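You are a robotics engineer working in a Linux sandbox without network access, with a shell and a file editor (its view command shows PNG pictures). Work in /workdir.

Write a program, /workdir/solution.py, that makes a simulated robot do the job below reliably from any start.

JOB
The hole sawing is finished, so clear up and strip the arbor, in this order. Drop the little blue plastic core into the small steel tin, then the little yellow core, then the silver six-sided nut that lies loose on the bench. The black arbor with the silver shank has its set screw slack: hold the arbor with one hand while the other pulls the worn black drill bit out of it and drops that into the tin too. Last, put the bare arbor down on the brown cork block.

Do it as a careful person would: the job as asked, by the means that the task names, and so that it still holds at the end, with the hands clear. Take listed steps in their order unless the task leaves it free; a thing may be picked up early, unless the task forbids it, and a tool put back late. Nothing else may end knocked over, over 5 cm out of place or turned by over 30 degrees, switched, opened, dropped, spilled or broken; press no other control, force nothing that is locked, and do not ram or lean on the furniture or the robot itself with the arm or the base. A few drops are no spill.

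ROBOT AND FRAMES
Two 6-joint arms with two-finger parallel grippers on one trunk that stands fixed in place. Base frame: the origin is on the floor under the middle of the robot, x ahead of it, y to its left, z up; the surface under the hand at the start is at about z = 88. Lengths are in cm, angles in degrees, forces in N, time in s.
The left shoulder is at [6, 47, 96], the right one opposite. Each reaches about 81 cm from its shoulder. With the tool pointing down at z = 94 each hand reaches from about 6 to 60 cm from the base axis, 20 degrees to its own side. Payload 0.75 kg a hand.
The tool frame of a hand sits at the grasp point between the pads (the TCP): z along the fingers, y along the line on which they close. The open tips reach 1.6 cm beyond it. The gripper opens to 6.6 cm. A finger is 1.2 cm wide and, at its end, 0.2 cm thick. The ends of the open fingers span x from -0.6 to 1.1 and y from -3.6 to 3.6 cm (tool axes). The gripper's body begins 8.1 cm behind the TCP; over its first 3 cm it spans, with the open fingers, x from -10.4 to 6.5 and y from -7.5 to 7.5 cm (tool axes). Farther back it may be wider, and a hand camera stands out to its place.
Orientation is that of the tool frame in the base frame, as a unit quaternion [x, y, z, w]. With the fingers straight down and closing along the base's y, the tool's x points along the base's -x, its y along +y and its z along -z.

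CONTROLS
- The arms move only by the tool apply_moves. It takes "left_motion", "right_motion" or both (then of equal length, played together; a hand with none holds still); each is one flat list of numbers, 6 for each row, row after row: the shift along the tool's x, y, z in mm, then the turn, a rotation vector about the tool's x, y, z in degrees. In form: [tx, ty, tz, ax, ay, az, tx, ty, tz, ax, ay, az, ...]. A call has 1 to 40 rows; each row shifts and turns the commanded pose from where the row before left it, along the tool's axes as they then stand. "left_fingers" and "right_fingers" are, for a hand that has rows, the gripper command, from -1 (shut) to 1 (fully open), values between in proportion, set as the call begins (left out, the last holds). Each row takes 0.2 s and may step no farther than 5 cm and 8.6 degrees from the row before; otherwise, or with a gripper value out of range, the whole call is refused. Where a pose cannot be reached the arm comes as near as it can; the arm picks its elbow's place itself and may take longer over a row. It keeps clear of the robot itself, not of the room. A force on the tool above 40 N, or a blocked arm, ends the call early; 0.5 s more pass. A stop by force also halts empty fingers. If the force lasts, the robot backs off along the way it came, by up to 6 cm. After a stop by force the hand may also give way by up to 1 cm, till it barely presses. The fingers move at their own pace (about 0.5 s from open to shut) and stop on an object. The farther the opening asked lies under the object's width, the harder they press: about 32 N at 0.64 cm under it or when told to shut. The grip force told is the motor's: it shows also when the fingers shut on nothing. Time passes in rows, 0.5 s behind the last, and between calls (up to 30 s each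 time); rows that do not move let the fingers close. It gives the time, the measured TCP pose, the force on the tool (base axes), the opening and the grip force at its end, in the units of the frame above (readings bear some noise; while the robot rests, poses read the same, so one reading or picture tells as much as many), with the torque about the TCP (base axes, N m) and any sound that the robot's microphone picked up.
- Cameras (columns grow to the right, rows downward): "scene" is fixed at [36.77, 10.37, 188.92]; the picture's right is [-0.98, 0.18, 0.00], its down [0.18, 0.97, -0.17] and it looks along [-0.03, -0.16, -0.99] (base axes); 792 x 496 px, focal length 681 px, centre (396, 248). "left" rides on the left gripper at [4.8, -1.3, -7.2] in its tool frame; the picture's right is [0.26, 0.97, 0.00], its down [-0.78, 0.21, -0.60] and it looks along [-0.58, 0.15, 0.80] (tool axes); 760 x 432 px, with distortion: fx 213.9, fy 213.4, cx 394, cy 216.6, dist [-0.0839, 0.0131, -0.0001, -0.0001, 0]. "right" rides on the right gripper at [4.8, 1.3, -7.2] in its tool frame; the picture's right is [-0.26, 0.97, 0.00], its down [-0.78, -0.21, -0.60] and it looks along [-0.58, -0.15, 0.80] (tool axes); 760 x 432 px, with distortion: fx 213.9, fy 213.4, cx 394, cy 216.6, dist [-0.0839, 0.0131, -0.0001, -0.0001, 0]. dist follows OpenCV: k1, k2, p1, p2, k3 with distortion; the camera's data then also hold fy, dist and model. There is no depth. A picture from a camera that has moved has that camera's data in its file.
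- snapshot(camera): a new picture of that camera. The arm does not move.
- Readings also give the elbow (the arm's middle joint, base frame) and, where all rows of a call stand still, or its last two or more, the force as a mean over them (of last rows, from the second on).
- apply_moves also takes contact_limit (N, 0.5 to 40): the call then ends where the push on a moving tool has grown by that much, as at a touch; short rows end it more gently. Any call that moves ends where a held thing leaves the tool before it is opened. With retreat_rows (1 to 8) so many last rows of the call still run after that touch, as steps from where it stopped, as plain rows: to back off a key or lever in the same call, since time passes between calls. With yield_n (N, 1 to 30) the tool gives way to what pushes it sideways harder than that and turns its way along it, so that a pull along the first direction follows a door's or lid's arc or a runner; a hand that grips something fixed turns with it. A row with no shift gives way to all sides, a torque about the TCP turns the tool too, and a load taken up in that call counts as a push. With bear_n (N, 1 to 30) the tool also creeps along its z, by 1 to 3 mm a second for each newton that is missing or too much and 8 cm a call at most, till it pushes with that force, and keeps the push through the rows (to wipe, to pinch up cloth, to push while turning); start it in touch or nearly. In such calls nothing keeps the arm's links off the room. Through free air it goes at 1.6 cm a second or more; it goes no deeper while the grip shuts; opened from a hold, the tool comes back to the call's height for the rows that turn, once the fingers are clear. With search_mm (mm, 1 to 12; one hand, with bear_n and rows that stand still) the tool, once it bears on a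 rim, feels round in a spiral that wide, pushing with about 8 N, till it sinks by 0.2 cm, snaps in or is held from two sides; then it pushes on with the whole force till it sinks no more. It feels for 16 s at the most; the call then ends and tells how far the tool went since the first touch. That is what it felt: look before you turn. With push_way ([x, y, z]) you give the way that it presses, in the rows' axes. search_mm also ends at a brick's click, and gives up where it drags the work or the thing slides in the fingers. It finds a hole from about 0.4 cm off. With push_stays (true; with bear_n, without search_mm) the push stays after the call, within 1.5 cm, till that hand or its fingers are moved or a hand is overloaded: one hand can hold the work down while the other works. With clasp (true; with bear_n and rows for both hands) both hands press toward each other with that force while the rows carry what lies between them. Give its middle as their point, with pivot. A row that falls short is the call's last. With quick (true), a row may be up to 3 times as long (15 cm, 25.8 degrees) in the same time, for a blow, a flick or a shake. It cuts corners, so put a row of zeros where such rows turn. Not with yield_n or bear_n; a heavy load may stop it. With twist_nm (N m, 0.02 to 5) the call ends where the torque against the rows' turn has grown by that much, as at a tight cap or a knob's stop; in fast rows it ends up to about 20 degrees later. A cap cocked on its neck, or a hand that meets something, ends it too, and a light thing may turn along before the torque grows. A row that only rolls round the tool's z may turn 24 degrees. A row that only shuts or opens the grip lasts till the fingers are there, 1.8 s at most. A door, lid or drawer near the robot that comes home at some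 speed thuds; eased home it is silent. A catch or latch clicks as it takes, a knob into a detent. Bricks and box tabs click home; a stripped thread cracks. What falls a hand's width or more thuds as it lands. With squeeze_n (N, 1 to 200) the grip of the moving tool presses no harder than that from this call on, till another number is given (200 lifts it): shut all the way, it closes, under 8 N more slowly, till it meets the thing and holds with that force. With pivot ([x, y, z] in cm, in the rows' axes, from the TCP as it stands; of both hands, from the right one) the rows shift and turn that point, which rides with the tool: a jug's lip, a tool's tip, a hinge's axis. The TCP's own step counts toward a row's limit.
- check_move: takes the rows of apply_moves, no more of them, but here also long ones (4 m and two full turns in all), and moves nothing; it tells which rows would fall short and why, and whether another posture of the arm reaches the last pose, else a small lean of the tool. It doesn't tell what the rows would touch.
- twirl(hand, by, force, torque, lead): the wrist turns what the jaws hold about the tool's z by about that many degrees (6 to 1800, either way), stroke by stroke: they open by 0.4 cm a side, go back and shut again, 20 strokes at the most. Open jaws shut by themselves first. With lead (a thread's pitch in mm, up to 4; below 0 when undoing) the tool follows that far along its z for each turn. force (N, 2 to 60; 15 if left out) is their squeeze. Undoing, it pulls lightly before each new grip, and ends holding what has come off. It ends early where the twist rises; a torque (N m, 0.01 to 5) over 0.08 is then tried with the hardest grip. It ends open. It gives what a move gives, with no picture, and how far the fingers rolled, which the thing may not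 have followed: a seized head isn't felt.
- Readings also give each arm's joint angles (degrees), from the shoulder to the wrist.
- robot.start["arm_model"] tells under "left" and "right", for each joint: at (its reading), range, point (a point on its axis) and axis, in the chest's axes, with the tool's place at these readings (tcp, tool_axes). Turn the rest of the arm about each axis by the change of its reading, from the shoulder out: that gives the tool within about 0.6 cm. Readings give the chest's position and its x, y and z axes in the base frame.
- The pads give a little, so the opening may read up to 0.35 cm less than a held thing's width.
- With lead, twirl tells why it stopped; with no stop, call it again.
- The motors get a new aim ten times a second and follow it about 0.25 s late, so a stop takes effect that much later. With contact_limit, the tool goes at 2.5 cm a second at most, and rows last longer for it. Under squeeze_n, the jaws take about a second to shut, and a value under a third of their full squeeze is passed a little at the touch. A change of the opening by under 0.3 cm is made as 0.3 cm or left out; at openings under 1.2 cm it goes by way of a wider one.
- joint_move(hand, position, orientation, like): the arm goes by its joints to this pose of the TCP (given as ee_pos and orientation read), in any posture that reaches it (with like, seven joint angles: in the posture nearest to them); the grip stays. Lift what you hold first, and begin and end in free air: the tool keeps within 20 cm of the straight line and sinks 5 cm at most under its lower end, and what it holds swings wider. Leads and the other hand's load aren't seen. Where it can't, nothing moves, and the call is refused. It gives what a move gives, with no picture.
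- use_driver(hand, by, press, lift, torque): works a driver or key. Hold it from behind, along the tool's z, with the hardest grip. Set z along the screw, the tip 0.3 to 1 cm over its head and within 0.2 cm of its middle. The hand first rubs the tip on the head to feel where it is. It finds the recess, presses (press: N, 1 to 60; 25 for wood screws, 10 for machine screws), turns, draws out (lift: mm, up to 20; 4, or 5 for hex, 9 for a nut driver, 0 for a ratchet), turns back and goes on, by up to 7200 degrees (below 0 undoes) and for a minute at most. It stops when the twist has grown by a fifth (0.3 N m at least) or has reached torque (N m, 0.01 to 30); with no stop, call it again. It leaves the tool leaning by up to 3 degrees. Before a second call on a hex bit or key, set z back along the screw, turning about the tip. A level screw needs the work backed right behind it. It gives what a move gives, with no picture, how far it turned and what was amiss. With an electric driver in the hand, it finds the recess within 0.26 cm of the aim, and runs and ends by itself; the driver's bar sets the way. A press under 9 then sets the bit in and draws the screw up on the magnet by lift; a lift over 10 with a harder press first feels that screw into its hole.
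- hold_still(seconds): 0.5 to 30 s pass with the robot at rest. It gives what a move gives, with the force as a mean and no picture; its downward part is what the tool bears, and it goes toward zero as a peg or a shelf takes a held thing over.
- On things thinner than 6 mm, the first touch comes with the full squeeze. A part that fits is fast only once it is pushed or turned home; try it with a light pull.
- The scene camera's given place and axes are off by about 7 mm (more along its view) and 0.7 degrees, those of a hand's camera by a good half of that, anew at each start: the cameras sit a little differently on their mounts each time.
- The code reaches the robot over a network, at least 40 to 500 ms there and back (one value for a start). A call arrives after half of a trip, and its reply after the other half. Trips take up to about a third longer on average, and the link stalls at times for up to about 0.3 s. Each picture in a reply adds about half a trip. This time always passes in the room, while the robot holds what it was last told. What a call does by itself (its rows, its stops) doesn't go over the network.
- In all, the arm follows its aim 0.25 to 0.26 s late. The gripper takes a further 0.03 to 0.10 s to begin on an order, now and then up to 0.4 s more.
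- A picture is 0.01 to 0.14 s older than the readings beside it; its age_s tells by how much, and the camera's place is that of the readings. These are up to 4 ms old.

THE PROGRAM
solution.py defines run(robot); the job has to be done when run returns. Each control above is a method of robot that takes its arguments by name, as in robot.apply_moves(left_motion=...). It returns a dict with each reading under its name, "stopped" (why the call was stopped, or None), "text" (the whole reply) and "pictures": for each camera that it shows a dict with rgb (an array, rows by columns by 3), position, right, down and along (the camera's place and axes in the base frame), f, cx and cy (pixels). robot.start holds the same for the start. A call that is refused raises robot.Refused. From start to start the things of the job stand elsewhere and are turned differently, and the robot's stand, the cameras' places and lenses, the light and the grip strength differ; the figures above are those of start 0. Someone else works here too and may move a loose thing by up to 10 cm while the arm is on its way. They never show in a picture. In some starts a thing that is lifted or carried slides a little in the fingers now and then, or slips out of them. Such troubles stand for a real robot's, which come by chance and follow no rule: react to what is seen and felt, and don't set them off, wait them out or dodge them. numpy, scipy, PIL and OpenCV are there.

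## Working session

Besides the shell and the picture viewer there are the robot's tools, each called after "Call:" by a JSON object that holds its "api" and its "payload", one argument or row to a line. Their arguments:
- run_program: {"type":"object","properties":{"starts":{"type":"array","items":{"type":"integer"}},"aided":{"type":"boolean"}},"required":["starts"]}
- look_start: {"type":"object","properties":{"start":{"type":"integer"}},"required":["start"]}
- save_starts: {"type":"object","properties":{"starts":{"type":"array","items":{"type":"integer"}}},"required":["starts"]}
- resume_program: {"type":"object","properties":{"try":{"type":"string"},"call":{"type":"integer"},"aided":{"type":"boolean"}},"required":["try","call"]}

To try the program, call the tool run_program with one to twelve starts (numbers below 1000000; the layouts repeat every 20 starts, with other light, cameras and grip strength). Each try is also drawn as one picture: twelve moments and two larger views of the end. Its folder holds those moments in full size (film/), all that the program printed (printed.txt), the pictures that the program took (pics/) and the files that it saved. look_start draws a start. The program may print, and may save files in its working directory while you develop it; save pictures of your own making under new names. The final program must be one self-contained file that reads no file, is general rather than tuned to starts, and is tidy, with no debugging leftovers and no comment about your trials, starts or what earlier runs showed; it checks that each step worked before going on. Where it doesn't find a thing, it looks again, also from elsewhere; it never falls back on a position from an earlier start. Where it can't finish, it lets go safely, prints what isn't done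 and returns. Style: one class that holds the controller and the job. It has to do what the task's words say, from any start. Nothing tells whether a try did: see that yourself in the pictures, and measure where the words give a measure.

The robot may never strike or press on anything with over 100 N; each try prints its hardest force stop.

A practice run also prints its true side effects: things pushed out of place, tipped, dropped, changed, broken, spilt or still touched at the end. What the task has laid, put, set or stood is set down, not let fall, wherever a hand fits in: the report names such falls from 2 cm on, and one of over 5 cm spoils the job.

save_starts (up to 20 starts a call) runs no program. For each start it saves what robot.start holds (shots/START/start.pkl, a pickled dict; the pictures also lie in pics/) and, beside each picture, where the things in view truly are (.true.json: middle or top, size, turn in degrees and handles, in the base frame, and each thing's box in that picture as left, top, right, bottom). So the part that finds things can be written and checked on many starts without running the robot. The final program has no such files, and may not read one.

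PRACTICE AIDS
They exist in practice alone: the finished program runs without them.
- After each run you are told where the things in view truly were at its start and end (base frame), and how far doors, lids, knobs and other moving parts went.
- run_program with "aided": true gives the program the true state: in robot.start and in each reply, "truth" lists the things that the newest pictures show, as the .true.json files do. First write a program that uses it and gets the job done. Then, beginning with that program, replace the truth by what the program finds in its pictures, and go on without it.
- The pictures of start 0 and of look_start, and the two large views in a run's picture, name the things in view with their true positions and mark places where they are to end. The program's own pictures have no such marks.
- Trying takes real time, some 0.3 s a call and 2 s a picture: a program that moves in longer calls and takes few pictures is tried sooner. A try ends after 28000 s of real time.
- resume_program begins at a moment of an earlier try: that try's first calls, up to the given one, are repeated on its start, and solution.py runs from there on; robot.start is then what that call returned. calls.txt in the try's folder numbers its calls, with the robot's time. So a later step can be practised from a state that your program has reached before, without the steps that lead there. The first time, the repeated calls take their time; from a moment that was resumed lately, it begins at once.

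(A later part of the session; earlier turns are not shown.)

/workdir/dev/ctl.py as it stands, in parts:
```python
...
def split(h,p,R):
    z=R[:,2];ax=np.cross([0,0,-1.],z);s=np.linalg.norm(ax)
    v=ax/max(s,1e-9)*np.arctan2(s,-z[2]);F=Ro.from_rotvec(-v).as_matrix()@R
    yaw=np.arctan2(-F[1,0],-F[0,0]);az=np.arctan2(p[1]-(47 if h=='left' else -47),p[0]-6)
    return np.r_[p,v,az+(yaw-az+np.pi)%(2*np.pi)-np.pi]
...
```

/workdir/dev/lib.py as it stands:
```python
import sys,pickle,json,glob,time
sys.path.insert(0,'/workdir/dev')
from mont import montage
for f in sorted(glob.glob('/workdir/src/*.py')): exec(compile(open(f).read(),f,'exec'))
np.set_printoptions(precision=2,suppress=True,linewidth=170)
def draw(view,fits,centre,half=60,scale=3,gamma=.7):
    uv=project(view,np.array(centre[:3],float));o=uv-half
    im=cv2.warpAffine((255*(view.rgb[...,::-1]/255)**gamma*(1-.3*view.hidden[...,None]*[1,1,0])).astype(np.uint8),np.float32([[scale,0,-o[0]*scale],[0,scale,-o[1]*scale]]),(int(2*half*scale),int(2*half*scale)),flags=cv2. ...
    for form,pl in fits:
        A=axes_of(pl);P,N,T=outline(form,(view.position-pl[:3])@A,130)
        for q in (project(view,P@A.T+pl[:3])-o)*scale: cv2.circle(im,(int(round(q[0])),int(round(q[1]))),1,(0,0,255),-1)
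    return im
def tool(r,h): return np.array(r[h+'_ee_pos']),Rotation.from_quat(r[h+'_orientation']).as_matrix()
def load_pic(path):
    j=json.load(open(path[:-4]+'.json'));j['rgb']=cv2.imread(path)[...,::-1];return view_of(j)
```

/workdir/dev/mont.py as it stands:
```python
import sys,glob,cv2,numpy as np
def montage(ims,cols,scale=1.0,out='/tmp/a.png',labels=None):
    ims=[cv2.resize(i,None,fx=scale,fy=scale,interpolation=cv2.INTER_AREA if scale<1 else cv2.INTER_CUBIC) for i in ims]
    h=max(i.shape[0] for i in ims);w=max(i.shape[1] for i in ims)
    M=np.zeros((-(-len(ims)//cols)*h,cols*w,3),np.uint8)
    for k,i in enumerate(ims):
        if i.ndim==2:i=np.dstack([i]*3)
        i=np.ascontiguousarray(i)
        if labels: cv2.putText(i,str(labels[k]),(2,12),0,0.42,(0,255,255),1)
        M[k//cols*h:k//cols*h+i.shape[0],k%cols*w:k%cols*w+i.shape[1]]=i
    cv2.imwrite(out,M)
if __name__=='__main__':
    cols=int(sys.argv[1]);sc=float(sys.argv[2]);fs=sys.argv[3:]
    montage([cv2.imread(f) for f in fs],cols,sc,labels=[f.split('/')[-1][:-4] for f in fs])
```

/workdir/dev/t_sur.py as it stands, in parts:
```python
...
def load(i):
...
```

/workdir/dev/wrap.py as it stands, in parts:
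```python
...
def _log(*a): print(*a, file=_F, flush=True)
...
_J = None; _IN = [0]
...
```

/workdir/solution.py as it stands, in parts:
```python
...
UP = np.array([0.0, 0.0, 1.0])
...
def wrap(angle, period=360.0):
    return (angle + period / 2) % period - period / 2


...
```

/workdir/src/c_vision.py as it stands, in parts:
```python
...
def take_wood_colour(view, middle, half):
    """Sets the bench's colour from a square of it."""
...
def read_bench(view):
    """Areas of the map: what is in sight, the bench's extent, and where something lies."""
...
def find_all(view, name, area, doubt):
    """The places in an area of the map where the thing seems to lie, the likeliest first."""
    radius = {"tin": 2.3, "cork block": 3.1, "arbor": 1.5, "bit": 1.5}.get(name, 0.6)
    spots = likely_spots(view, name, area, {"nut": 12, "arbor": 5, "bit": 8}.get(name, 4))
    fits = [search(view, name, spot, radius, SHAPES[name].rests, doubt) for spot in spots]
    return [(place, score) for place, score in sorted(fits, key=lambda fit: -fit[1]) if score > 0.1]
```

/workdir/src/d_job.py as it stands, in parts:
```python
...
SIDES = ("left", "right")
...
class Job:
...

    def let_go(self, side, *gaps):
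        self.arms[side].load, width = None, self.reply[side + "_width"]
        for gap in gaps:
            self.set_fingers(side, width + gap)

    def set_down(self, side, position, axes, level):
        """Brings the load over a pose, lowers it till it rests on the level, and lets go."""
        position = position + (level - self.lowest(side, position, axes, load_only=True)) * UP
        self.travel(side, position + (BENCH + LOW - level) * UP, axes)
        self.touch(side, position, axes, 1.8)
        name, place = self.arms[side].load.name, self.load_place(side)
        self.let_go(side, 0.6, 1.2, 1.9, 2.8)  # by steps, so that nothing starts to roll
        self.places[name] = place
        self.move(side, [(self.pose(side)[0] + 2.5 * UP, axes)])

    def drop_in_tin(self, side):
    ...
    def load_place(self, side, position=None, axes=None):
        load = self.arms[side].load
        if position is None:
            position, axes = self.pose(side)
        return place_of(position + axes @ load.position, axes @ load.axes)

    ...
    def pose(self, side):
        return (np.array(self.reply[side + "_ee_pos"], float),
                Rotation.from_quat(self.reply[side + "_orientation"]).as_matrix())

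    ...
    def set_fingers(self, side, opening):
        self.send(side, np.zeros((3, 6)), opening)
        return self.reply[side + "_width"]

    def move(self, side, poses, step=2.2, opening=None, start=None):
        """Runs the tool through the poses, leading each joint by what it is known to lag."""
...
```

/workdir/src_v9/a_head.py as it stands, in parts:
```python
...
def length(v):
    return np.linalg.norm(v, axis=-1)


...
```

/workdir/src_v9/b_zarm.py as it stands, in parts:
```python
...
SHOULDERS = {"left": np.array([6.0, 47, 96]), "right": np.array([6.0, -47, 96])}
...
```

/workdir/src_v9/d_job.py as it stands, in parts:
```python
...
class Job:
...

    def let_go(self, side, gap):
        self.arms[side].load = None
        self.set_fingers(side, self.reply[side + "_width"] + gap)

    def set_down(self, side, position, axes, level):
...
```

```bash
cd /workdir && cat runs/012_start35/printed.txt; ls runs/012_start35; ls runs/012_start35/film; cat dev/summ.py; cat dev/sv.py
```

```text
Trying again: stopped in row 3 (right hand): the force on the tool passed its limit at 40 N (the readings are from after the stop); the commanded pose is now the measured one
calls.txt
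dev.txt
film
film.png
lags.pkl
moves.txt
pics
printed.txt
sights.pkl
solution.py
00_0s.png
01_16s.png
02_41s.png
03_74s.png
04_94s.png
05_122s.png
06_149s.png
07_192s.png
08_224s.png
09_288s.png
10_351s.png
11_394s.png
import sys,glob,re,ast,numpy as np
for pre in sys.argv[1:]:
  for d in sorted(glob.glob(f'/workdir/runs/{pre}*')):
    L=open(d+'/dev.txt').read().split('\n');sc={};out=[];fm=0
    for i,l in enumerate(L):
        m=re.match(r'\s+(\d+) sight (.*?) (-?\d\.\d\d) like',l)
        if m: sc.setdefault(m[2],[]).append(float(m[3]))
        m=re.search(r'Fmax (\d+)',l)
        if m: fm=max(fm,int(m[1]))
        if l.startswith('!!'): out.append('  '+l[:90]+' | '+(L[i-1].strip()[:110] if 'sight' in l else L[i-1][:60]))
        if l.startswith('STOP') or 'look_around' in l: out.append('  '+l[:150])
        m=re.search(r'strain (\S+) crowd (\S+)',l)
        if m and (float(m[1])>1.3 or float(m[2])>1.0): out.append('  '+' '.join(L[i-1].split()[:1]+L[i-1].split()[2:-2])+l)
    e=[l for l in L if l.startswith('end')]
    fin=''
    if e:
        try:
            T=ast.literal_eval(e[0][e[0].index('}')+2:]);b=np.array(T[1][0])-T[0][0];a=np.array(T[3][0])-T[2][0]
            fin=f'bit r{np.hypot(*b[:2]):.1f} z{b[2]+3:.1f} arbor r{np.hypot(*a[:2]):.1f} z{a[2]:.1f}'
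        except Exception as x: fin='?'
    print(d.split('/')[-1],e[0].split('mounts')[0] if e else 'NO END',f'F{fm}',fin,'relays',sum(' set_down' in l for l in L)-1,'min',{k[:5]+k[10:]:min(v) for k,v in sc.items()})
    print('\n'.join(out)) if out else 0
from lib import *
def loadS(d):
    S=pickle.load(open(glob.glob(f'/workdir/runs/{d}*/sights.pkl')[0] if not glob.glob(f'/workdir/runs/{d}/sights.pkl') else f'/workdir/runs/{d}/sights.pkl','rb'))
    return S
def vw(s):
    v=SimpleNamespace(**s['view']);v.rgb=cv2.imdecode(v.rgb,1).astype(np.float32);v.hidden=np.unpackbits(v.hidden)[:v.rgb.size//3].reshape(v.rgb.shape[:2]).astype(np.float32);return v
def show(s,v=None,pl=None,px=150):
    v=v or vw(s);pl=s['place'] if pl is None else pl;n=s['name']
    half=min(230,213*{'tin':7,'cork block':10,'arbor':7,'arbor with bit':9,'bit':7}.get(n,3)/length(pl[:3]-v.position))
    return draw(v,[(SHAPES[n],pl)],pl,half,px/half)
if __name__=='__main__':
    ims=[];L=[]
    for a in sys.argv[1:]:
        d,ns=a.split(':');S=loadS(d)
        for s in S:
            if str(s['n']) in ns.split(',') or s['name'] in ns.split(','): ims.append(show(s));L.append(f"{d[-9:]} {s['n']} {s['score']:.2f}")
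    montage(ims,4,labels=L)
```

```bash
cd /workdir && sed -n '/^9[0-9] right/,/^11[0-9] right/p' runs/012_start35/moves.txt | cut -c1-200 | head -30; grep -n "^10[0-4]" runs/012_start35/calls.txt | cut -c1-400
```

```text
91 right goal [55.2 -9.3 96.2] off [-0.25, -0.1, -0.42] ang 0.8 cmd [0.2 0.4 0.9] F [-22.6 -13.4  -2.6] w 6.59 
93 right goal [55.  -6.5 92.7] off [0.04, -0.06, 0.07] ang 0.5 cmd [-0.   0.3  0.3] F [4.1 0.7 6. ] w 5.22 
95 right goal [55.  -4.8 90.7] off [-0.23, -0.04, -0.04] ang 0.8 cmd [0.1 0.4 0.8] F [-25.5 -16.   -1.1] w 5.22 
96 right goal [55.  -4.8 90.7] off [-0.13, 0.03, -0.22] ang 0.3 cmd [0.2 0.3 1.9] F [-1.4 -2.   0.8] w 5.22 
98 right goal [54.7 -3.9 90.3] off [-0.12, 0.0, -0.12] ang 0.3 cmd [0.4 0.1 1. ] F [-26.5 -15.2  -0.9] w 5.22 
99 right goal [54.6 -3.9 89.9] off [0.02, -0.01, 0.24] ang 0.4 cmd [0.3 0.1 0.7] F [ 0.3 -0.1  3.9] w 5.22 touch
100 right goal [54.6 -3.9 89.7] off [0.0, -0.08, 0.09] ang 0.3 cmd [0.4 0.2 0.9] F [-17.6 -10.6   0.6] w 5.22 touch
102 right goal [54.6 -4.  92.7] off [-0.08, -0.08, -0.31] ang 0.4 cmd [0.2 0.1 1.2] F [-11.8  -5.8  -1.1] w 2.48 
104 right goal [44.  -3.3 94.3] off [9.64, -2.25, -3.87] ang 4.6 cmd [-0.   0.   0.1] F [-25.7 -13.   -1.7] w 2.48 
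105 right goal [41.9  2.7 94.3] off [0.12, 0.22, -0.44] ang 1.4 cmd [-0.1  0.   2.2] F [16.8 17.5 -3.2] w 2.48 
106 right goal [41.9  2.7 91. ] off [-0.01, -0.13, -1.19] ang 1.7 cmd [-0.  -0.2 -0.7] F [3.  3.  6.5] w 2.48 
107 right goal [41.9  2.7 91. ] off [0.12, -0.03, -0.29] ang 0.2 cmd [-0.1  0.1  2.5] F [15.7 17.2 -5.7] w 2.48 
108 right goal [42.   2.7 90.5] off [-0.09, 0.0, 0.2] ang 0.2 cmd [-0.   0.1  2.3] F [11.8 13.8 -5. ] w 2.48 touch
109 right goal [42.   2.7 90.2] off [-0.1, 0.02, 0.46] ang 0.5 cmd [-0.   0.1  2. ] F [13.5 15.6 -3.4] w 2.48 touch
110 right goal [42.   2.7 90. ] off [-0.14, -0.05, 0.5] ang 0.5 cmd [0.  0.2 2. ] F [13.4 15.3 -3.8] w 2.48 touch
100:100 222.0 s apply_moves
101:101 224.0 s apply_moves
102:102 225.9 s apply_moves
103:103 227.7 s apply_moves
104:104 229.8 s hold_still
```

View /workdir/runs/012_start35/film.png

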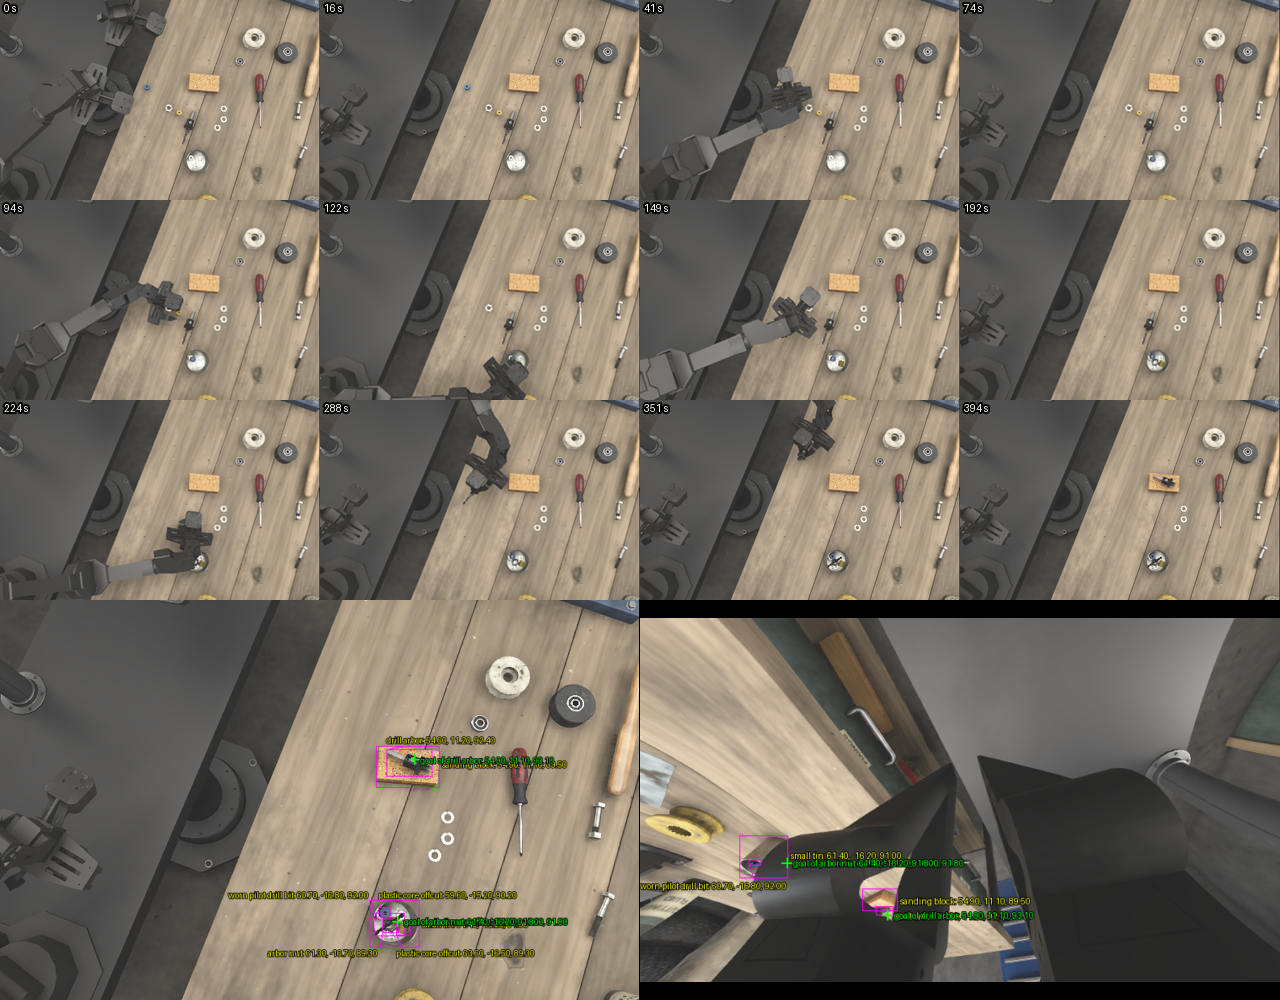

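```bash
cd /workdir && for s in 21 31; do echo == $s; grep -n "cork" runs/012_start$s/dev.txt | cut -c1-200 | tail -8; n=$(grep lay_on_cork runs/012_start$s/dev.txt | cut -d' ' -f1); awk -v n=$n '$1>n' runs/012_start$s/moves.txt | cut -c1-170; tail -1 runs/012_start$s/dev.txt; done
```

```text
== 21
3:   5 all cork block [('0.91', [37, 36]), ('0.47', [57, -19]), ('0.30', [26, -33])] err [-0.5 -0.1 -0. ]
107:124 t=260 lay_on_cork left Fmax 9
108:   126 sight cork block 0.82 like 1.00 [36.7 36.1 90.2 31.1  2.6  0.1] d [-0.8  0.3 -0.8] err [-0.5  0.  -0.8]
109:   128 sight cork block 0.78 like 1.00 [36.8 36.1 90.3 31.3  3.1  1.1] d [0.1 0.  0.1] err [-0.4  0.  -0.7]
116:   145 all cork block [('0.88', [37, 35]), ('0.49', [57, -21]), ('0.30', [26, -33])] err [-0.5 -0.1 -0. ]
125 left goal [36.5 35.3 94.4] off [-0.04, -0.15, 0.17] ang 0.8 cmd [0.1 0.1 1. ] F [12.  -9.6 -2.6] w 2.37 
127 left goal [37.  36.3 93.6] off [0.02, 0.03, 0.08] ang 0.7 cmd [0.  0.  0.1] F [-0.5 -2.   6.6] w 2.37 
129 left goal [37.1 36.3 94.4] off [-0.02, -0.21, -0.14] ang 0.5 cmd [ 0.3 -0.1  0.7] F [-8.8  6.1 -4.6] w 2.37 
130 left goal [37.1 36.3 94.1] off [0.04, 0.08, 0.05] ang 0.7 cmd [0.  0.  0.2] F [1.5 1.7 3. ] w 2.37 
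131 left goal [37.1 36.4 93.9] off [0.02, 0.04, 0.16] ang 0.8 cmd [ 0. -0.  0.] F [ 0.  -0.3  6. ] w 2.37 touch
132 left goal [37.1 36.4 93.7] off [0.05, 0.0, 0.12] ang 0.8 cmd [-0.   0.   0.1] F [ 0.4 -0.4  5.8] w 2.37 touch
133 left goal [37.1 36.4 93.4] off [0.04, 0.0, 0.12] ang 0.8 cmd [-0.   0.   0.1] F [ 0.2 -0.3  5.5] w 2.37 touch
134 left goal [37.1 36.4 93.2] off [0.02, 0.0, 0.11] ang 0.7 cmd [0.  0.  0.1] F [ 0.5 -1.3  6.7] w 2.37 touch
135 left goal [37.1 36.4 92.9] off [0.03, 0.03, 0.12] ang 0.6 cmd [-0.  -0.   0.1] F [ 0.1 -0.8  6. ] w 2.37 touch
136 left goal [37.1 36.4 92.7] off [0.05, 0.01, 0.25] ang 0.7 cmd [-0.  0. -0.] F [-0.3 -0.7  8.5] w 2.37 touch
137 left goal [37.1 36.4 92.4] off [0.14, 0.03, 0.45] ang 1.0 cmd [-0.1 -0.  -0.2] F [-1.5 -0.4 12.5] w 2.37 touch
142 left goal [37.1 36.5 95. ] off [-0.08, -0.13, 0.02] ang 0.2 cmd [ 0.4 -0.1  1.5] F [  1.3  -1.7 -10.9] w 5.15 
143 left goal [ 12.  24. 106.] off [0.01, 0.11, 0.1] ang 0.5 cmd [ 0.1 -0.3  0.4] F [-1.2 10.3 -7.7] w 5.15 
end t=303 calls 145 mounts {'left': [0.93, 0.95], 'right': [0.95, 0.96, 0.96, 0.74, 0.91]} [([49.9, -11.7, 91.0], 0), ([49.7, -12.6, 91.9], 47), ([37.7, 35.1, 89.5], 0), ([37.4, 35.8, 92.3], 83)]
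== 31
3:   5 all cork block [('0.80', [38, 27]), ('0.51', [60, -21]), ('0.28', [26, 11]), ('0.21', [44, 16])] err [ 0.1  0.4 -0. ]
106:133 t=218 lay_on_cork left Fmax 14
107:   135 sight cork block 0.86 like 1.00 [ 38.8  27.1  90.4 155.5  -0.9  -1. ] d [ 0.9 -0.5 -0.6] err [ 0.5  0.2 -0.6]
108:   137 sight cork block 0.79 like 1.00 [ 38.8  27.2  90.4 155.7  -1.9  -0.3] d [-0.  0.  0.] err [ 0.5  0.3 -0.6]
114:   154 all cork block [('0.78', [39, 28]), ('0.51', [60, -21]), ('0.16', [43, 20])] err [ 0.   0.4 -0. ]
134 left goal [36.8 28.1 94.3] off [-0.15, 0.11, -0.02] ang 0.3 cmd [ 0.3 -0.1  1.3] F [ 9.7 -7.3 -2.6] w 2.38 
136 left goal [39.1 27.  93.7] off [-0.05, 0.05, 0.11] ang 0.3 cmd [ 0.6 -0.4  0.8] F [-10.2   4.5  -1.6] w 2.38 
138 left goal [39.1 27.  94.3] off [-0.07, -0.06, -0.28] ang 0.8 cmd [ 0.5 -0.4  1. ] F [-7.9  4.2 -5.9] w 2.38 
139 left goal [39.1 27.  94.1] off [0.03, 0.07, 0.01] ang 0.4 cmd [ 0.2 -0.1  0.4] F [ 1.1 -1.4  4.5] w 2.38 
140 left goal [39.1 27.1 93.9] off [0.0, 0.03, 0.14] ang 0.2 cmd [ 0.2 -0.1  0.3] F [ 1.2 -2.5  5.7] w 2.38 touch
141 left goal [39.1 27.1 93.6] off [0.03, 0.02, 0.18] ang 0.3 cmd [ 0.2 -0.1  0.2] F [-0.1  0.2  6.2] w 2.38 touch
142 left goal [39.1 27.1 93.4] off [0.06, 0.04, 0.16] ang 0.3 cmd [ 0.1 -0.2  0.2] F [-0.1 -0.6  5.9] w 2.38 touch
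143 left goal [39.1 27.1 93.1] off [0.12, 0.02, 0.1] ang 0.2 cmd [ 0.1 -0.1  0.3] F [ 1.2 -1.   5.6] w 2.38 touch
144 left goal [39.1 27.1 92.9] off [0.15, -0.02, 0.09] ang 0.3 cmd [ 0.1 -0.1  0.3] F [ 0.8 -1.   7.2] w 2.38 touch
145 left goal [39.1 27.1 92.6] off [0.17, -0.03, 0.2] ang 0.3 cmd [ 0.  -0.1  0.2] F [0.  0.3 5.3] w 2.38 touch
146 left goal [39.1 27.1 92.4] off [0.26, -0.08, 0.39] ang 0.5 cmd [-0.1 -0.1 -0. ] F [ 1.1 -1.1  8.3] w 2.38 touch
151 left goal [39.4 27.  95.1] off [0.2, -0.15, 0.3] ang 0.1 cmd [ 0.2 -0.3  1.7] F [ 0.4 -1.3 -9.8] w 5.15 
152 left goal [ 12.  24. 106.] off [0.23, 0.01, -0.06] ang 0.7 cmd [-0.2 -0.3  0.4] F [-0.7  9.1 -8.3] w 5.15 
end t=248 calls 154 mounts {'left': [0.94, 0.94], 'right': [0.91, 0.88, 0.84, 0.8, 0.92]} [([61.8, -8.1, 91.0], 0), ([62.4, -7.5, 92.8], 9), ([38.8, 27.9, 89.5], 0), ([38.8, 27.6, 92.3], 83)]
```

```bash
cd /workdir && cp -r src src_v12 && python3 - <<'E'
p='src/d_job.py';s=open(p).read()
s=s.replace('''    def let_go(self, side, *gaps):
        self.arms[side].load, width = None, self.reply[side + "_width"]
        for gap in gaps:
            self.set_fingers(side, width + gap)
''','''    def let_go(self, side, gap):
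        self.arms[side].load = None
        return self.set_fingers(side, self.reply[side + "_width"] + gap)
''')
s=s.replace('''        name, place = self.arms[side].load.name, self.load_place(side)
        self.let_go(side, 0.6, 1.2, 1.9, 2.8)  # by steps, so that nothing starts to roll
        self.places[name] = place
        self.move(side, [(self.pose(side)[0] + 2.5 * UP, axes)])
''','''        self.places[self.arms[side].load.name] = self.load_place(side)
        position, width = self.pose(side)[0], self.let_go(side, 0.6)
        # By steps and rising, so that the thing doesn't roll and the tips drag nothing along.
        for rise, gap in ((0.3, 0), (0.3, 0.6), (0.3, 1.3), (0.3, 2.2), (2.5, 2.2)):
            self.move(side, [(position + rise * UP, axes)], opening=width + gap)
''')
open(p,'w').write(s)
E
cat > dev/slip.py <<'E'


# ---- forced slips (dev only)
_run0 = run
def run(robot):
    rng = np.random.default_rng(int(abs(robot.start['left_ee_pos'][0] * 100 + robot.start['right_ee_pos'][1] * 7700)) + _SEED)
    plan = {n: int(rng.integers(0, k)) for n, (k, p) in _SLIPS.items() if rng.random() < p}
    _log('PLAN', plan)
    class R:
        start, Refused = robot.start, robot.Refused
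        def __getattr__(s, k): return getattr(robot, k)
        def apply_moves(s, **a):
            side = 'left' if 'left_motion' in a else 'right'
            for h in SIDES:
                ld = _J.arms[h].load
                if ld and ld.name in plan and (h == side or _J.arms['right'].load is None):
                    plan[ld.name] -= 1
                    if plan[ld.name] < 0:
                        del plan[ld.name]
                        rows = a[side + '_motion']; n = max(1, int(len(rows) // 6 * rng.uniform(.4, 1)))
                        robot.apply_moves(**dict(a, **{side + '_motion': rows[:6 * n]})); _J.robot.n += 2
                        robot.apply_moves(**{h + '_motion': [0.] * 24, h + '_fingers': 2 * (_J.reply[h + '_width'] + 1.6) / 6.6 - 1})
                        r = robot.apply_moves(**{h + '_motion': [0.] * 24, h + '_fingers': -1})
                        _log('FORCED SLIP', ld.name, h, r[h + '_ee_pos'], r[h + '_width'])
                        return dict(r, stopped='forced slip')
            return robot.apply_moves(**a)
    _run0(R())
E
cat > mk.sh <<'E'
#!/bin/bash
cd /workdir
if [ "$1" = final ]; then cat src/*.py > solution.py
elif [ "$1" = slip ]; then cat src/*.py dev/wrap.py dev/slip.py > solution.py; echo "_SEED = ${3:-0}; _SLIPS = $2" >> solution.py
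else cat src/*.py dev/wrap.py > solution.py; fi
python3 -c "import solution" && wc -l solution.py
E
sed -i "s/if l.startswith('STOP') or 'look_around' in l:/if l.startswith(('STOP','FORCED')) or 'look_around' in l:/" dev/summ.py
./mk.sh slip "{'blue core':(3,.6),'yellow core':(3,.6),'nut':(3,.5),'arbor':(8,.0),'bit':(3,.0)}"
```

```text
1283 solution.py
```

Call:
{"api": "run_program", "payload": {
  "starts": [40,41,42,43,44],
  "aided": true
}}

```text
start 40: the program ran to its end; ended at 385 s after 188 calls; force stops 0; side effects: none; picture: runs/013_start40/film.png
truly, at the start (base frame, cm): plastic core offcut middle [34.6, -10.8, 89.0], turned 109.0 degrees; small tin middle [56.2, -21.9, 91.0], turned 9.0 degrees; plastic core offcut middle [45.0, -27.5, 89.0], turned 12.0 degrees; arbor nut middle [29.9, -11.9, 88.3], turned -174.0 degrees; drill arbor middle [50.0, -9.0, 89.4], turned 0.0 degrees; worn pilot drill bit middle [50.0, -13.3, 90.2], turned 0.0 degrees; sanding block middle [34.9, 15.5, 89.5], turned 140.0 degrees; arbor set screw middle [50.0, -9.5, 90.9], turned to 540.0 degrees (shut 0.0, open 540.0); press ram middle [65.0, 55.0, 109.9], slid to -0.0 (shut 0.0, open 6.0); nut middle [55.5, -23.7, 88.8], turned 49.0 degrees; nut middle [58.1, -21.6, 88.8], turned 9.0 degrees; press lever middle [72.6, 49.7, 119.3], turned to -0.0 degrees (shut 0.0, open 125.0); steel washer middle [60.0, -7.4, 88.1], turned -90.0 degrees
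truly, at the end (base frame, cm): plastic core offcut middle [57.6, -23.7, 89.3], turned 38.0 degrees; small tin middle [56.2, -21.9, 91.0], turned 9.0 degrees; arbor nut middle [55.4, -22.3, 89.3], turned -143.0 degrees; drill arbor middle [33.8, 15.3, 92.3], turned 68.0 degrees; worn pilot drill bit middle [55.3, -21.1, 92.0], turned 98.0 degrees; sanding block middle [34.9, 15.5, 89.5], turned 140.0 degrees; arbor set screw middle [34.1, 14.4, 93.6], turned to 540.0 degrees (shut 0.0, open 540.0)
truly, parts that move: arbor set screw turns from 0 (shut) to 540 (open) degrees: 540 at the start, 540 to 540 on the way, 540 at the end; press ram slides from 0 (shut) to 60 (open) mm: -0 at the start, -0 to -0 on the way, -0 at the end; press lever turns from 0 (shut) to 125 (open) degrees: -0 at the start, -0 to -0 on the way, -0 at the end; fixings drawer slides from 0 (shut) to 340 (open) mm: 0 at the start, 0 to 0 on the way, 0 at the end; bit drawer slides from 0 (shut) to 340 (open) mm: 0 at the start, 0 to 0 on the way, 0 at the end; loose bearing's inner race turns from 0 (shut) to 360 (open) degrees: -0 at the start, -0 to -0 on the way, -0 at the end; drill vice handle turns from 0 (shut) to 1800 (open) degrees: 0 at the start, 0 to 0 on the way, 0 at the end
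Trying again: forced slip
The yellow core slipped out of the right hand.
Trying again: the right hand is empty
The nut slipped out of the right hand.
Trying again: the right hand is empty

start 41: the program ran to its end; ended at 318 s after 197 calls; force stops 0; side effects: none; picture: runs/013_start41/film.png
truly, at the start (base frame, cm): plastic core offcut middle [29.5, -10.3, 89.0], turned -113.0 degrees; small tin middle [49.9, -11.7, 91.0], turned -98.0 degrees; plastic core offcut middle [39.2, -0.7, 89.0], turned -7.0 degrees; arbor nut middle [25.8, 7.1, 88.3], turned 6.0 degrees; drill arbor middle [45.0, 6.0, 89.4], turned 0.0 degrees; worn pilot drill bit middle [45.0, 1.7, 90.2], turned 0.0 degrees; sanding block middle [37.2, 36.1, 89.5], turned 28.0 degrees; nut middle [48.4, -10.5, 88.8], turned -58.0 degrees; nut middle [49.6, -13.6, 88.8], turned -98.0 degrees; nut middle [51.7, -11.0, 88.8], turned -78.0 degrees; steel washer middle [55.0, 15.0, 88.1], turned -90.0 degrees; steel washer middle [56.2, 11.3, 88.1], turned -90.0 degrees; steel washer middle [55.0, 7.6, 88.1], turned -90.0 degrees; loose bearing's inner race middle [55.0, 34.0, 88.5], turned to -0.0 degrees (shut 0.0, open 360.0); ball bearing middle [55.0, 34.0, 88.5], turned -90.0 degrees; yellow carriage wheel middle [60.0, -19.0, 89.5], turned 0.0 degrees
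truly, at the end (base frame, cm): plastic core offcut middle [49.9, -11.4, 89.3], turned -132.0 degrees; small tin middle [49.7, -11.4, 91.0], turned -100.0 degrees; plastic core offcut middle [47.7, -12.2, 89.3], turned 141.0 degrees; arbor nut middle [49.4, -13.5, 90.0], turned -86.0 degrees; drill arbor middle [37.0, 36.1, 92.3], turned 111.0 degrees; worn pilot drill bit middle [49.5, -11.4, 92.0], turned 75.0 degrees; sanding block middle [37.3, 36.1, 89.5], turned 28.0 degrees; arbor set screw middle [37.3, 37.0, 93.6], turned to 540.0 degrees (shut 0.0, open 540.0); nut middle [48.1, -10.0, 88.8], turned -59.0 degrees; fixings drawer middle [43.8, -16.0, 74.9], slid to 0.0 (shut 0.0, open 34.0); nut middle [51.7, -10.5, 88.8], turned -83.0 degrees
truly, parts that move: loose bearing's inner race turns from 0 (shut) to 360 (open) degrees: -0 at the start, -0 to -0 on the way, -0 at the end; fixings drawer slides from 0 (shut) to 340 (open) mm: 0 at the start, 0 to 0 on the way, 0 at the end; arbor set screw turns from 0 (shut) to 540 (open) degrees: 540 at the start, 540 to 540 on the way, 540 at the end; bit drawer slides from 0 (shut) to 340 (open) mm: 0 at the start, 0 to 0 on the way, 0 at the end
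Trying again: forced slip
The yellow core slipped out of the right hand.
Trying again: the right hand is empty
The nut slipped out of the right hand.
Trying again: the right hand is empty

start 42: the program ran to its end; ended at 447 s after 253 calls; force stops 0; side effects: none; picture: runs/013_start42/film.png
truly, at the start (base frame, cm): plastic core offcut middle [43.2, -17.6, 89.0], turned -140.0 degrees; small tin middle [56.6, -23.5, 91.0], turned 108.0 degrees; plastic core offcut middle [39.0, -7.7, 89.0], turned 116.0 degrees; arbor nut middle [48.3, 0.7, 88.3], turned -150.0 degrees; drill arbor middle [50.0, -9.0, 89.4], turned 0.0 degrees; worn pilot drill bit middle [50.0, -13.3, 90.2], turned 0.0 degrees; sanding block middle [44.9, 15.5, 89.5], turned 177.0 degrees; arbor set screw middle [50.0, -9.5, 90.9], turned to 540.0 degrees (shut 0.0, open 540.0); nut middle [55.3, -24.9, 88.8], turned 128.0 degrees; nut middle [56.0, -21.7, 88.8], turned 108.0 degrees; nut middle [58.5, -23.9, 88.8], turned 148.0 degrees; steel washer middle [60.0, -7.4, 88.1], turned -90.0 degrees; steel washer middle [60.0, 0.0, 88.1], turned -90.0 degrees; steel washer middle [61.2, -3.7, 88.1], turned -90.0 degrees; loose bearing's inner race middle [60.0, 19.0, 88.5], turned to -0.0 degrees (shut 0.0, open 360.0); ball bearing middle [60.0, 19.0, 88.5], turned -90.0 degrees
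truly, at the end (base frame, cm): plastic core offcut middle [54.7, -23.7, 89.3], turned 94.0 degrees; small tin middle [56.9, -23.8, 91.0], turned 110.0 degrees; plastic core offcut middle [57.8, -25.7, 89.4], turned 55.0 degrees; arbor nut middle [57.1, -23.1, 89.2], turned -170.0 degrees; drill arbor middle [44.9, 15.7, 92.3], turned 87.0 degrees; worn pilot drill bit middle [56.3, -24.4, 91.9], turned 65.0 degrees; sanding block middle [44.9, 15.5, 89.5], turned 177.0 degrees; arbor set screw middle [45.6, 16.4, 93.6], turned to 540.0 degrees (shut 0.0, open 540.0)
truly, parts that move: arbor set screw turns from 0 (shut) to 540 (open) degrees: 540 at the start, 540 to 540 on the way, 540 at the end; loose bearing's inner race turns from 0 (shut) to 360 (open) degrees: -0 at the start, -0 to -0 on the way, -0 at the end; fixings drawer slides from 0 (shut) to 340 (open) mm: 0 at the start, 0 to 0 on the way, 0 at the end; bit drawer slides from 0 (shut) to 340 (open) mm: 0 at the start, 0 to 0 on the way, 0 at the end
Trying again: the right hand does not see the blue core where it was
The blue core slipped out of the right hand.
Trying again: the right hand is empty
The yellow core slipped out of the right hand.
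Trying again: the right hand is empty
The nut slipped out of the right hand.
Trying again: the right hand is empty

start 43: the program ran to its end; ended at 330 s after 202 calls; force stops 0; side effects: none; picture: runs/013_start43/film.png
truly, at the start (base frame, cm): plastic core offcut middle [29.3, -2.8, 89.0], turned -25.0 degrees; small tin middle [53.4, -30.1, 91.0], turned -133.0 degrees; plastic core offcut middle [54.0, -8.6, 89.0], turned 78.0 degrees; arbor nut middle [44.7, -7.9, 88.3], turned -89.0 degrees; drill arbor middle [50.0, -9.0, 89.4], turned 0.0 degrees; worn pilot drill bit middle [50.0, -13.3, 90.2], turned 0.0 degrees; sanding block middle [42.5, 21.2, 89.5], turned 153.0 degrees; arbor set screw middle [50.0, -9.5, 90.9], turned to 540.0 degrees (shut 0.0, open 540.0); nut middle [52.8, -28.3, 88.8], turned -93.0 degrees; nut middle [52.1, -31.5, 88.8], turned -133.0 degrees; nut middle [55.2, -30.5, 88.8], turned -113.0 degrees; steel washer middle [60.0, -7.4, 88.1], turned -90.0 degrees; steel washer middle [60.0, 0.0, 88.1], turned -90.0 degrees; steel washer middle [61.2, -3.7, 88.1], turned -90.0 degrees; loose bearing's inner race middle [60.0, 19.0, 88.5], turned to -0.0 degrees (shut 0.0, open 360.0); ball bearing middle [60.0, 19.0, 88.5], turned -90.0 degrees
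truly, at the end (base frame, cm): plastic core offcut middle [51.8, -29.0, 90.1], turned -93.0 degrees; small tin middle [53.4, -30.1, 91.0], turned -133.0 degrees; plastic core offcut middle [54.2, -32.1, 89.6], turned 95.0 degrees; arbor nut middle [51.4, -30.3, 90.4], turned -71.0 degrees; drill arbor middle [42.0, 21.4, 92.4], turned 62.0 degrees; worn pilot drill bit middle [52.4, -30.6, 92.0], turned 94.0 degrees; sanding block middle [42.4, 21.2, 89.5], turned 153.0 degrees; arbor set screw middle [42.5, 21.1, 93.9], turned to 540.0 degrees (shut 0.0, open 540.0)
truly, parts that move: arbor set screw turns from 0 (shut) to 540 (open) degrees: 540 at the start, 540 to 540 on the way, 540 at the end; loose bearing's inner race turns from 0 (shut) to 360 (open) degrees: -0 at the start, -0 to -0 on the way, -0 at the end; fixings drawer slides from 0 (shut) to 340 (open) mm: 0 at the start, 0 to 0 on the way, 0 at the end; bit drawer slides from 0 (shut) to 340 (open) mm: 0 at the start, 0 to 0 on the way, 0 at the end; sander switch turns from -13 (shut) to 13 (open) degrees: -13 at the start, -13 to -13 on the way, -13 at the end
Trying again: the right hand does not see the blue core where it was
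The blue core slipped out of the right hand.
Trying again: the right hand is empty
Trying again: forced slip
The nut slipped out of the right hand.
Trying again: the right hand is empty

start 44: the program ran to its end; ended at 281 s after 161 calls; force stops 0; side effects: none; picture: runs/013_start44/film.png
truly, at the start (base frame, cm): plastic core offcut middle [23.8, -8.1, 89.0], turned -58.0 degrees; small tin middle [52.2, -17.8, 91.0], turned -76.0 degrees; plastic core offcut middle [45.7, 4.0, 89.0], turned 101.0 degrees; arbor nut middle [39.0, 3.5, 88.3], turned -96.0 degrees; drill arbor middle [45.0, -4.0, 89.4], turned 0.0 degrees; worn pilot drill bit middle [45.0, -8.3, 90.2], turned 0.0 degrees; sanding block middle [42.5, 25.1, 89.5], turned 30.0 degrees; nut middle [50.4, -17.3, 88.8], turned -36.0 degrees; nut middle [53.6, -16.5, 88.8], turned -56.0 degrees; nut middle [52.7, -19.7, 88.8], turned -76.0 degrees; steel washer middle [55.0, -2.4, 88.1], turned -90.0 degrees; steel washer middle [55.0, 5.0, 88.1], turned -90.0 degrees; steel washer middle [56.2, 1.3, 88.1], turned -90.0 degrees; loose bearing's inner race middle [55.0, 24.0, 88.5], turned to -0.0 degrees (shut 0.0, open 360.0); ball bearing middle [55.0, 24.0, 88.5], turned -90.0 degrees; fixings drawer middle [43.8, -26.0, 74.9], slid to 0.0 (shut 0.0, open 34.0)
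truly, at the end (base frame, cm): plastic core offcut middle [53.1, -20.0, 90.2], turned -28.0 degrees; small tin middle [52.2, -17.8, 91.0], turned -76.0 degrees; plastic core offcut middle [50.8, -19.3, 89.3], turned 79.0 degrees; arbor nut middle [53.2, -16.8, 89.4], turned 74.0 degrees; drill arbor middle [42.0, 25.8, 92.3], turned 121.0 degrees; worn pilot drill bit middle [50.6, -17.0, 92.2], turned 81.0 degrees; sanding block middle [42.7, 25.1, 89.5], turned 30.0 degrees; arbor set screw middle [42.2, 26.7, 93.6], turned to 540.0 degrees (shut 0.0, open 540.0); fixings drawer middle [43.8, -26.0, 74.9], slid to 0.0 (shut 0.0, open 34.0)
truly, parts that move: loose bearing's inner race turns from 0 (shut) to 360 (open) degrees: -0 at the start, -0 to -0 on the way, -0 at the end; fixings drawer slides from 0 (shut) to 340 (open) mm: 0 at the start, 0 to 0 on the way, 0 at the end; bit drawer slides from 0 (shut) to 340 (open) mm: 0 at the start, 0 to 0 on the way, 0 at the end; arbor set screw turns from 0 (shut) to 540 (open) degrees: 540 at the start, 540 to 540 on the way, 540 at the end; fitted bearing's inner race turns from 0 (shut) to 360 (open) degrees: -0 at the start, -0 to -0 on the way, -0 at the end
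The nut slipped out of the right hand.
Trying again: the right hand is empty
```

```bash
cd /workdir; python3 dev/summ.py 013; python3 - <<'E'
from PIL import Image
import glob
ims=[]
for d in sorted(glob.glob('/workdir/runs/013*')):
    f=sorted(glob.glob(d+'/pics/*scene.png'))[-1]; print(f)
E
sed -n 1,60p dev/lib.py
```

```text
013_start40 end t=384 calls 188  F27 bit r1.2 z4.0 arbor r1.1 z2.8 relays 1 min {'blue ': 0.82, 'tin': 0.77, 'yelloe': 0.81, 'nut': 0.67, 'arbor': 0.55, 'arbor bit': 0.59, 'cork ': 0.84}
  FORCED SLIP blue core right [34.62, -10.07, 90.45] 1.74
  STOP 20 forced slip
  !! pick forced slip | STOP 20 forced slip
  FORCED SLIP yellow core right [55.65, -24.19, 99.96] 0.0
  STOP 50 forced slip
  !! drop_in_tin the right hand is empty | STOP 50 forced slip
  STOP 71 stopped in row 14 (right hand): the held thing left the tool; the commanded pose is now the measured one
  !! drop_in_tin the right hand is empty | STOP 71 stopped in row 14 (right hand): the held thing left 
013_start41 end t=318 calls 197  F28 bit r0.2 z4.0 arbor r0.3 z2.8 relays 0 min {'blue ': 0.81, 'tin': 0.6, 'yelloe': 0.64, 'nut': 0.77, 'arbor': 0.68, 'arbor bit': 0.61, 'cork ': 0.74}
  FORCED SLIP blue core right [29.29, -9.8, 91.39] 1.76
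  STOP 22 forced slip
  !! pick forced slip | STOP 22 forced slip
  23 best_release right   -> [ 48.3 -10.8  94.9] yaw -0 lean 25 strain 0.00 crowd 1.10
  FORCED SLIP yellow core right [38.95, 0.28, 93.74] 0.0
  STOP 54 forced slip
  !! pick the right hand is empty | STOP 54 forced slip
  FORCED SLIP nut right [26.03, 7.57, 91.26] 0.0
  STOP 102 forced slip
  !! pick the right hand is empty | STOP 102 forced slip
013_start42 end t=447 calls 253  F28 bit r0.8 z3.9 arbor r0.2 z2.8 relays 1 min {'blue ': 0.02, 'tin': 0.74, 'yelloe': 0.77, 'nut': 0.78, 'arbor': 0.5, 'arbor bit': 0.55, 'cork ': 0.8}
  !! sight the right hand does not see the blue core where it was | 11 sight blue core 0.02 like 0.00 [ 44.8 -15.9  88.3   0.   -0.2   0.2] d [ 0.9  0.7 -0.4] err [ 7.3 -2.3 -0.7
  FORCED SLIP blue core right [53.0, -20.04, 100.65] 0.0
  STOP 31 forced slip
  !! drop_in_tin the right hand is empty | STOP 31 forced slip
  FORCED SLIP yellow core right [39.63, -6.65, 93.16] 0.0
  STOP 82 forced slip
  !! pick the right hand is empty | STOP 82 forced slip
  101 best_release right   -> [ 57.1 -23.2  94.9] yaw 60 lean 25 strain 0.00 crowd 1.13
  FORCED SLIP nut right [47.46, 2.15, 91.5] 0.0
  STOP 130 forced slip
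  !! pick the right hand is empty | STOP 130 forced slip
013_start43 end t=330 calls 202  F28 bit r1.1 z4.0 arbor r0.4 z2.9 relays 1 min {'blue ': 0.01, 'tin': 0.73, 'yelloe': 0.67, 'nut': 0.87, 'arbor': 0.55, 'arbor bit': 0.62, 'cork ': 0.81}
  !! sight the right hand does not see the blue core where it was | 11 sight blue core 0.01 like 0.00 [30.5 -3.9 88.8  0.   0.2 -0.3] d [ 1.  -1.4 -0.1] err [-1.7  8.2 -0.2]
  FORCED SLIP blue core right [32.62, -12.3, 92.99] 0.0
  STOP 29 forced slip
  !! pick the right hand is empty | STOP 29 forced slip
  60 best_grip right yellow core   -> [54.1 -8.4 90. ] yaw 15 lean 25 strain 0.29 crowd 1.54
  62 best_grip right yellow core   -> [54.2 -8.7 89.9] yaw 15 lean 25 strain 0.24 crowd 1.86
  FORCED SLIP yellow core right [54.61, -8.46, 91.3] 1.67
  STOP 76 forced slip
  !! pick forced slip | STOP 76 forced slip
  FORCED SLIP nut right [53.24, -30.35, 97.65] 0.0
  STOP 110 forced slip
  !! drop_in_tin the right hand is empty | STOP 110 forced slip
013_start44 end t=281 calls 161  F33 bit r1.8 z4.2 arbor r1.0 z2.8 relays 0 min {'blue ': 0.81, 'tin': 0.78, 'yelloe': 0.74, 'nut': 0.7, 'arbor': 0.71, 'arbor bit': 0.68, 'cork ': 0.7}
  FORCED SLIP nut right [38.67, 3.75, 92.4] 0.0
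  STOP 74 forced slip
  !! pick the right hand is empty | STOP 74 forced slip
/workdir/runs/013_start40/pics/220_scene.png
/workdir/runs/013_start41/pics/228_scene.png
/workdir/runs/013_start42/pics/289_scene.png
/workdir/runs/013_start43/pics/232_scene.png
/workdir/runs/013_start44/pics/190_scene.png
import sys,pickle,json,glob,time
sys.path.insert(0,'/workdir/dev')
from mont import montage
for f in sorted(glob.glob('/workdir/src/*.py')): exec(compile(open(f).read(),f,'exec'))
np.set_printoptions(precision=2,suppress=True,linewidth=170)
def draw(view,fits,centre,half=60,scale=3,gamma=.7):
    uv=project(view,np.array(centre[:3],float));o=uv-half
    im=cv2.warpAffine((255*(view.rgb[...,::-1]/255)**gamma*(1-.3*view.hidden[...,None]*[1,1,0])).astype(np.uint8),np.float32([[scale,0,-o[0]*scale],[0,scale,-o[1]*scale]]),(int(2*half*scale),int(2*half*scale)),flags=cv2.INTER_CUBIC)
    for form,pl in fits:
        A=axes_of(pl);P,N,T=outline(form,(view.position-pl[:3])@A,130)
        for q in (project(view,P@A.T+pl[:3])-o)*scale: cv2.circle(im,(int(round(q[0])),int(round(q[1]))),1,(0,0,255),-1)
    return im
def tool(r,h): return np.array(r[h+'_ee_pos']),Rotation.from_quat(r[h+'_orientation']).as_matrix()
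def load_pic(path):
    j=json.load(open(path[:-4]+'.json'));j['rgb']=cv2.imread(path)[...,::-1];return view_of(j)
```

```bash
cd /workdir && cat > dev/ends.py <<'E'
# crops of tin and cork from the last scene picture of each run
import sys,glob,json,cv2,numpy as np
sys.path.insert(0,'/workdir/dev')
from lib import *
ims=[];L=[]
for pre in sys.argv[1:]:
  for d in sorted(glob.glob(f'/workdir/runs/{pre}*')):
    f=sorted(glob.glob(d+'/pics/*scene.png'),key=lambda x:int(x.split('/')[-1].split('_')[0]))[-1]
    v=load_pic(f);take_wood_colour(v,(48,0),18);seen,ext,cl=read_bench(v)
    for n,half in (('tin',36),('cork block',54)):
        r=[p for p,s in find_all(v,n,ext,0.05) if min(length(p[:3]-SHOULDERS[h]) for h in SIDES)<76]
        if r: ims.append(draw(v,[],r[0],half,110/half,0.9));L.append(d.split('/')[-1][4:])
montage(ims,6,labels=L)
E
export OMP_NUM_THREADS=1; python3 dev/ends.py 013; cat dev/mont.py | head -20
```

```text
import sys,glob,cv2,numpy as np
def montage(ims,cols,scale=1.0,out='/tmp/a.png',labels=None):
    ims=[cv2.resize(i,None,fx=scale,fy=scale,interpolation=cv2.INTER_AREA if scale<1 else cv2.INTER_CUBIC) for i in ims]
    h=max(i.shape[0] for i in ims);w=max(i.shape[1] for i in ims)
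    M=np.zeros((-(-len(ims)//cols)*h,cols*w,3),np.uint8)
    for k,i in enumerate(ims):
        if i.ndim==2:i=np.dstack([i]*3)
        i=np.ascontiguousarray(i)
        if labels: cv2.putText(i,str(labels[k]),(2,12),0,0.42,(0,255,255),1)
        M[k//cols*h:k//cols*h+i.shape[0],k%cols*w:k%cols*w+i.shape[1]]=i
    cv2.imwrite(out,M)
if __name__=='__main__':
    cols=int(sys.argv[1]);sc=float(sys.argv[2]);fs=sys.argv[3:]
    montage([cv2.imread(f) for f in fs],cols,sc,labels=[f.split('/')[-1][:-4] for f in fs])
```

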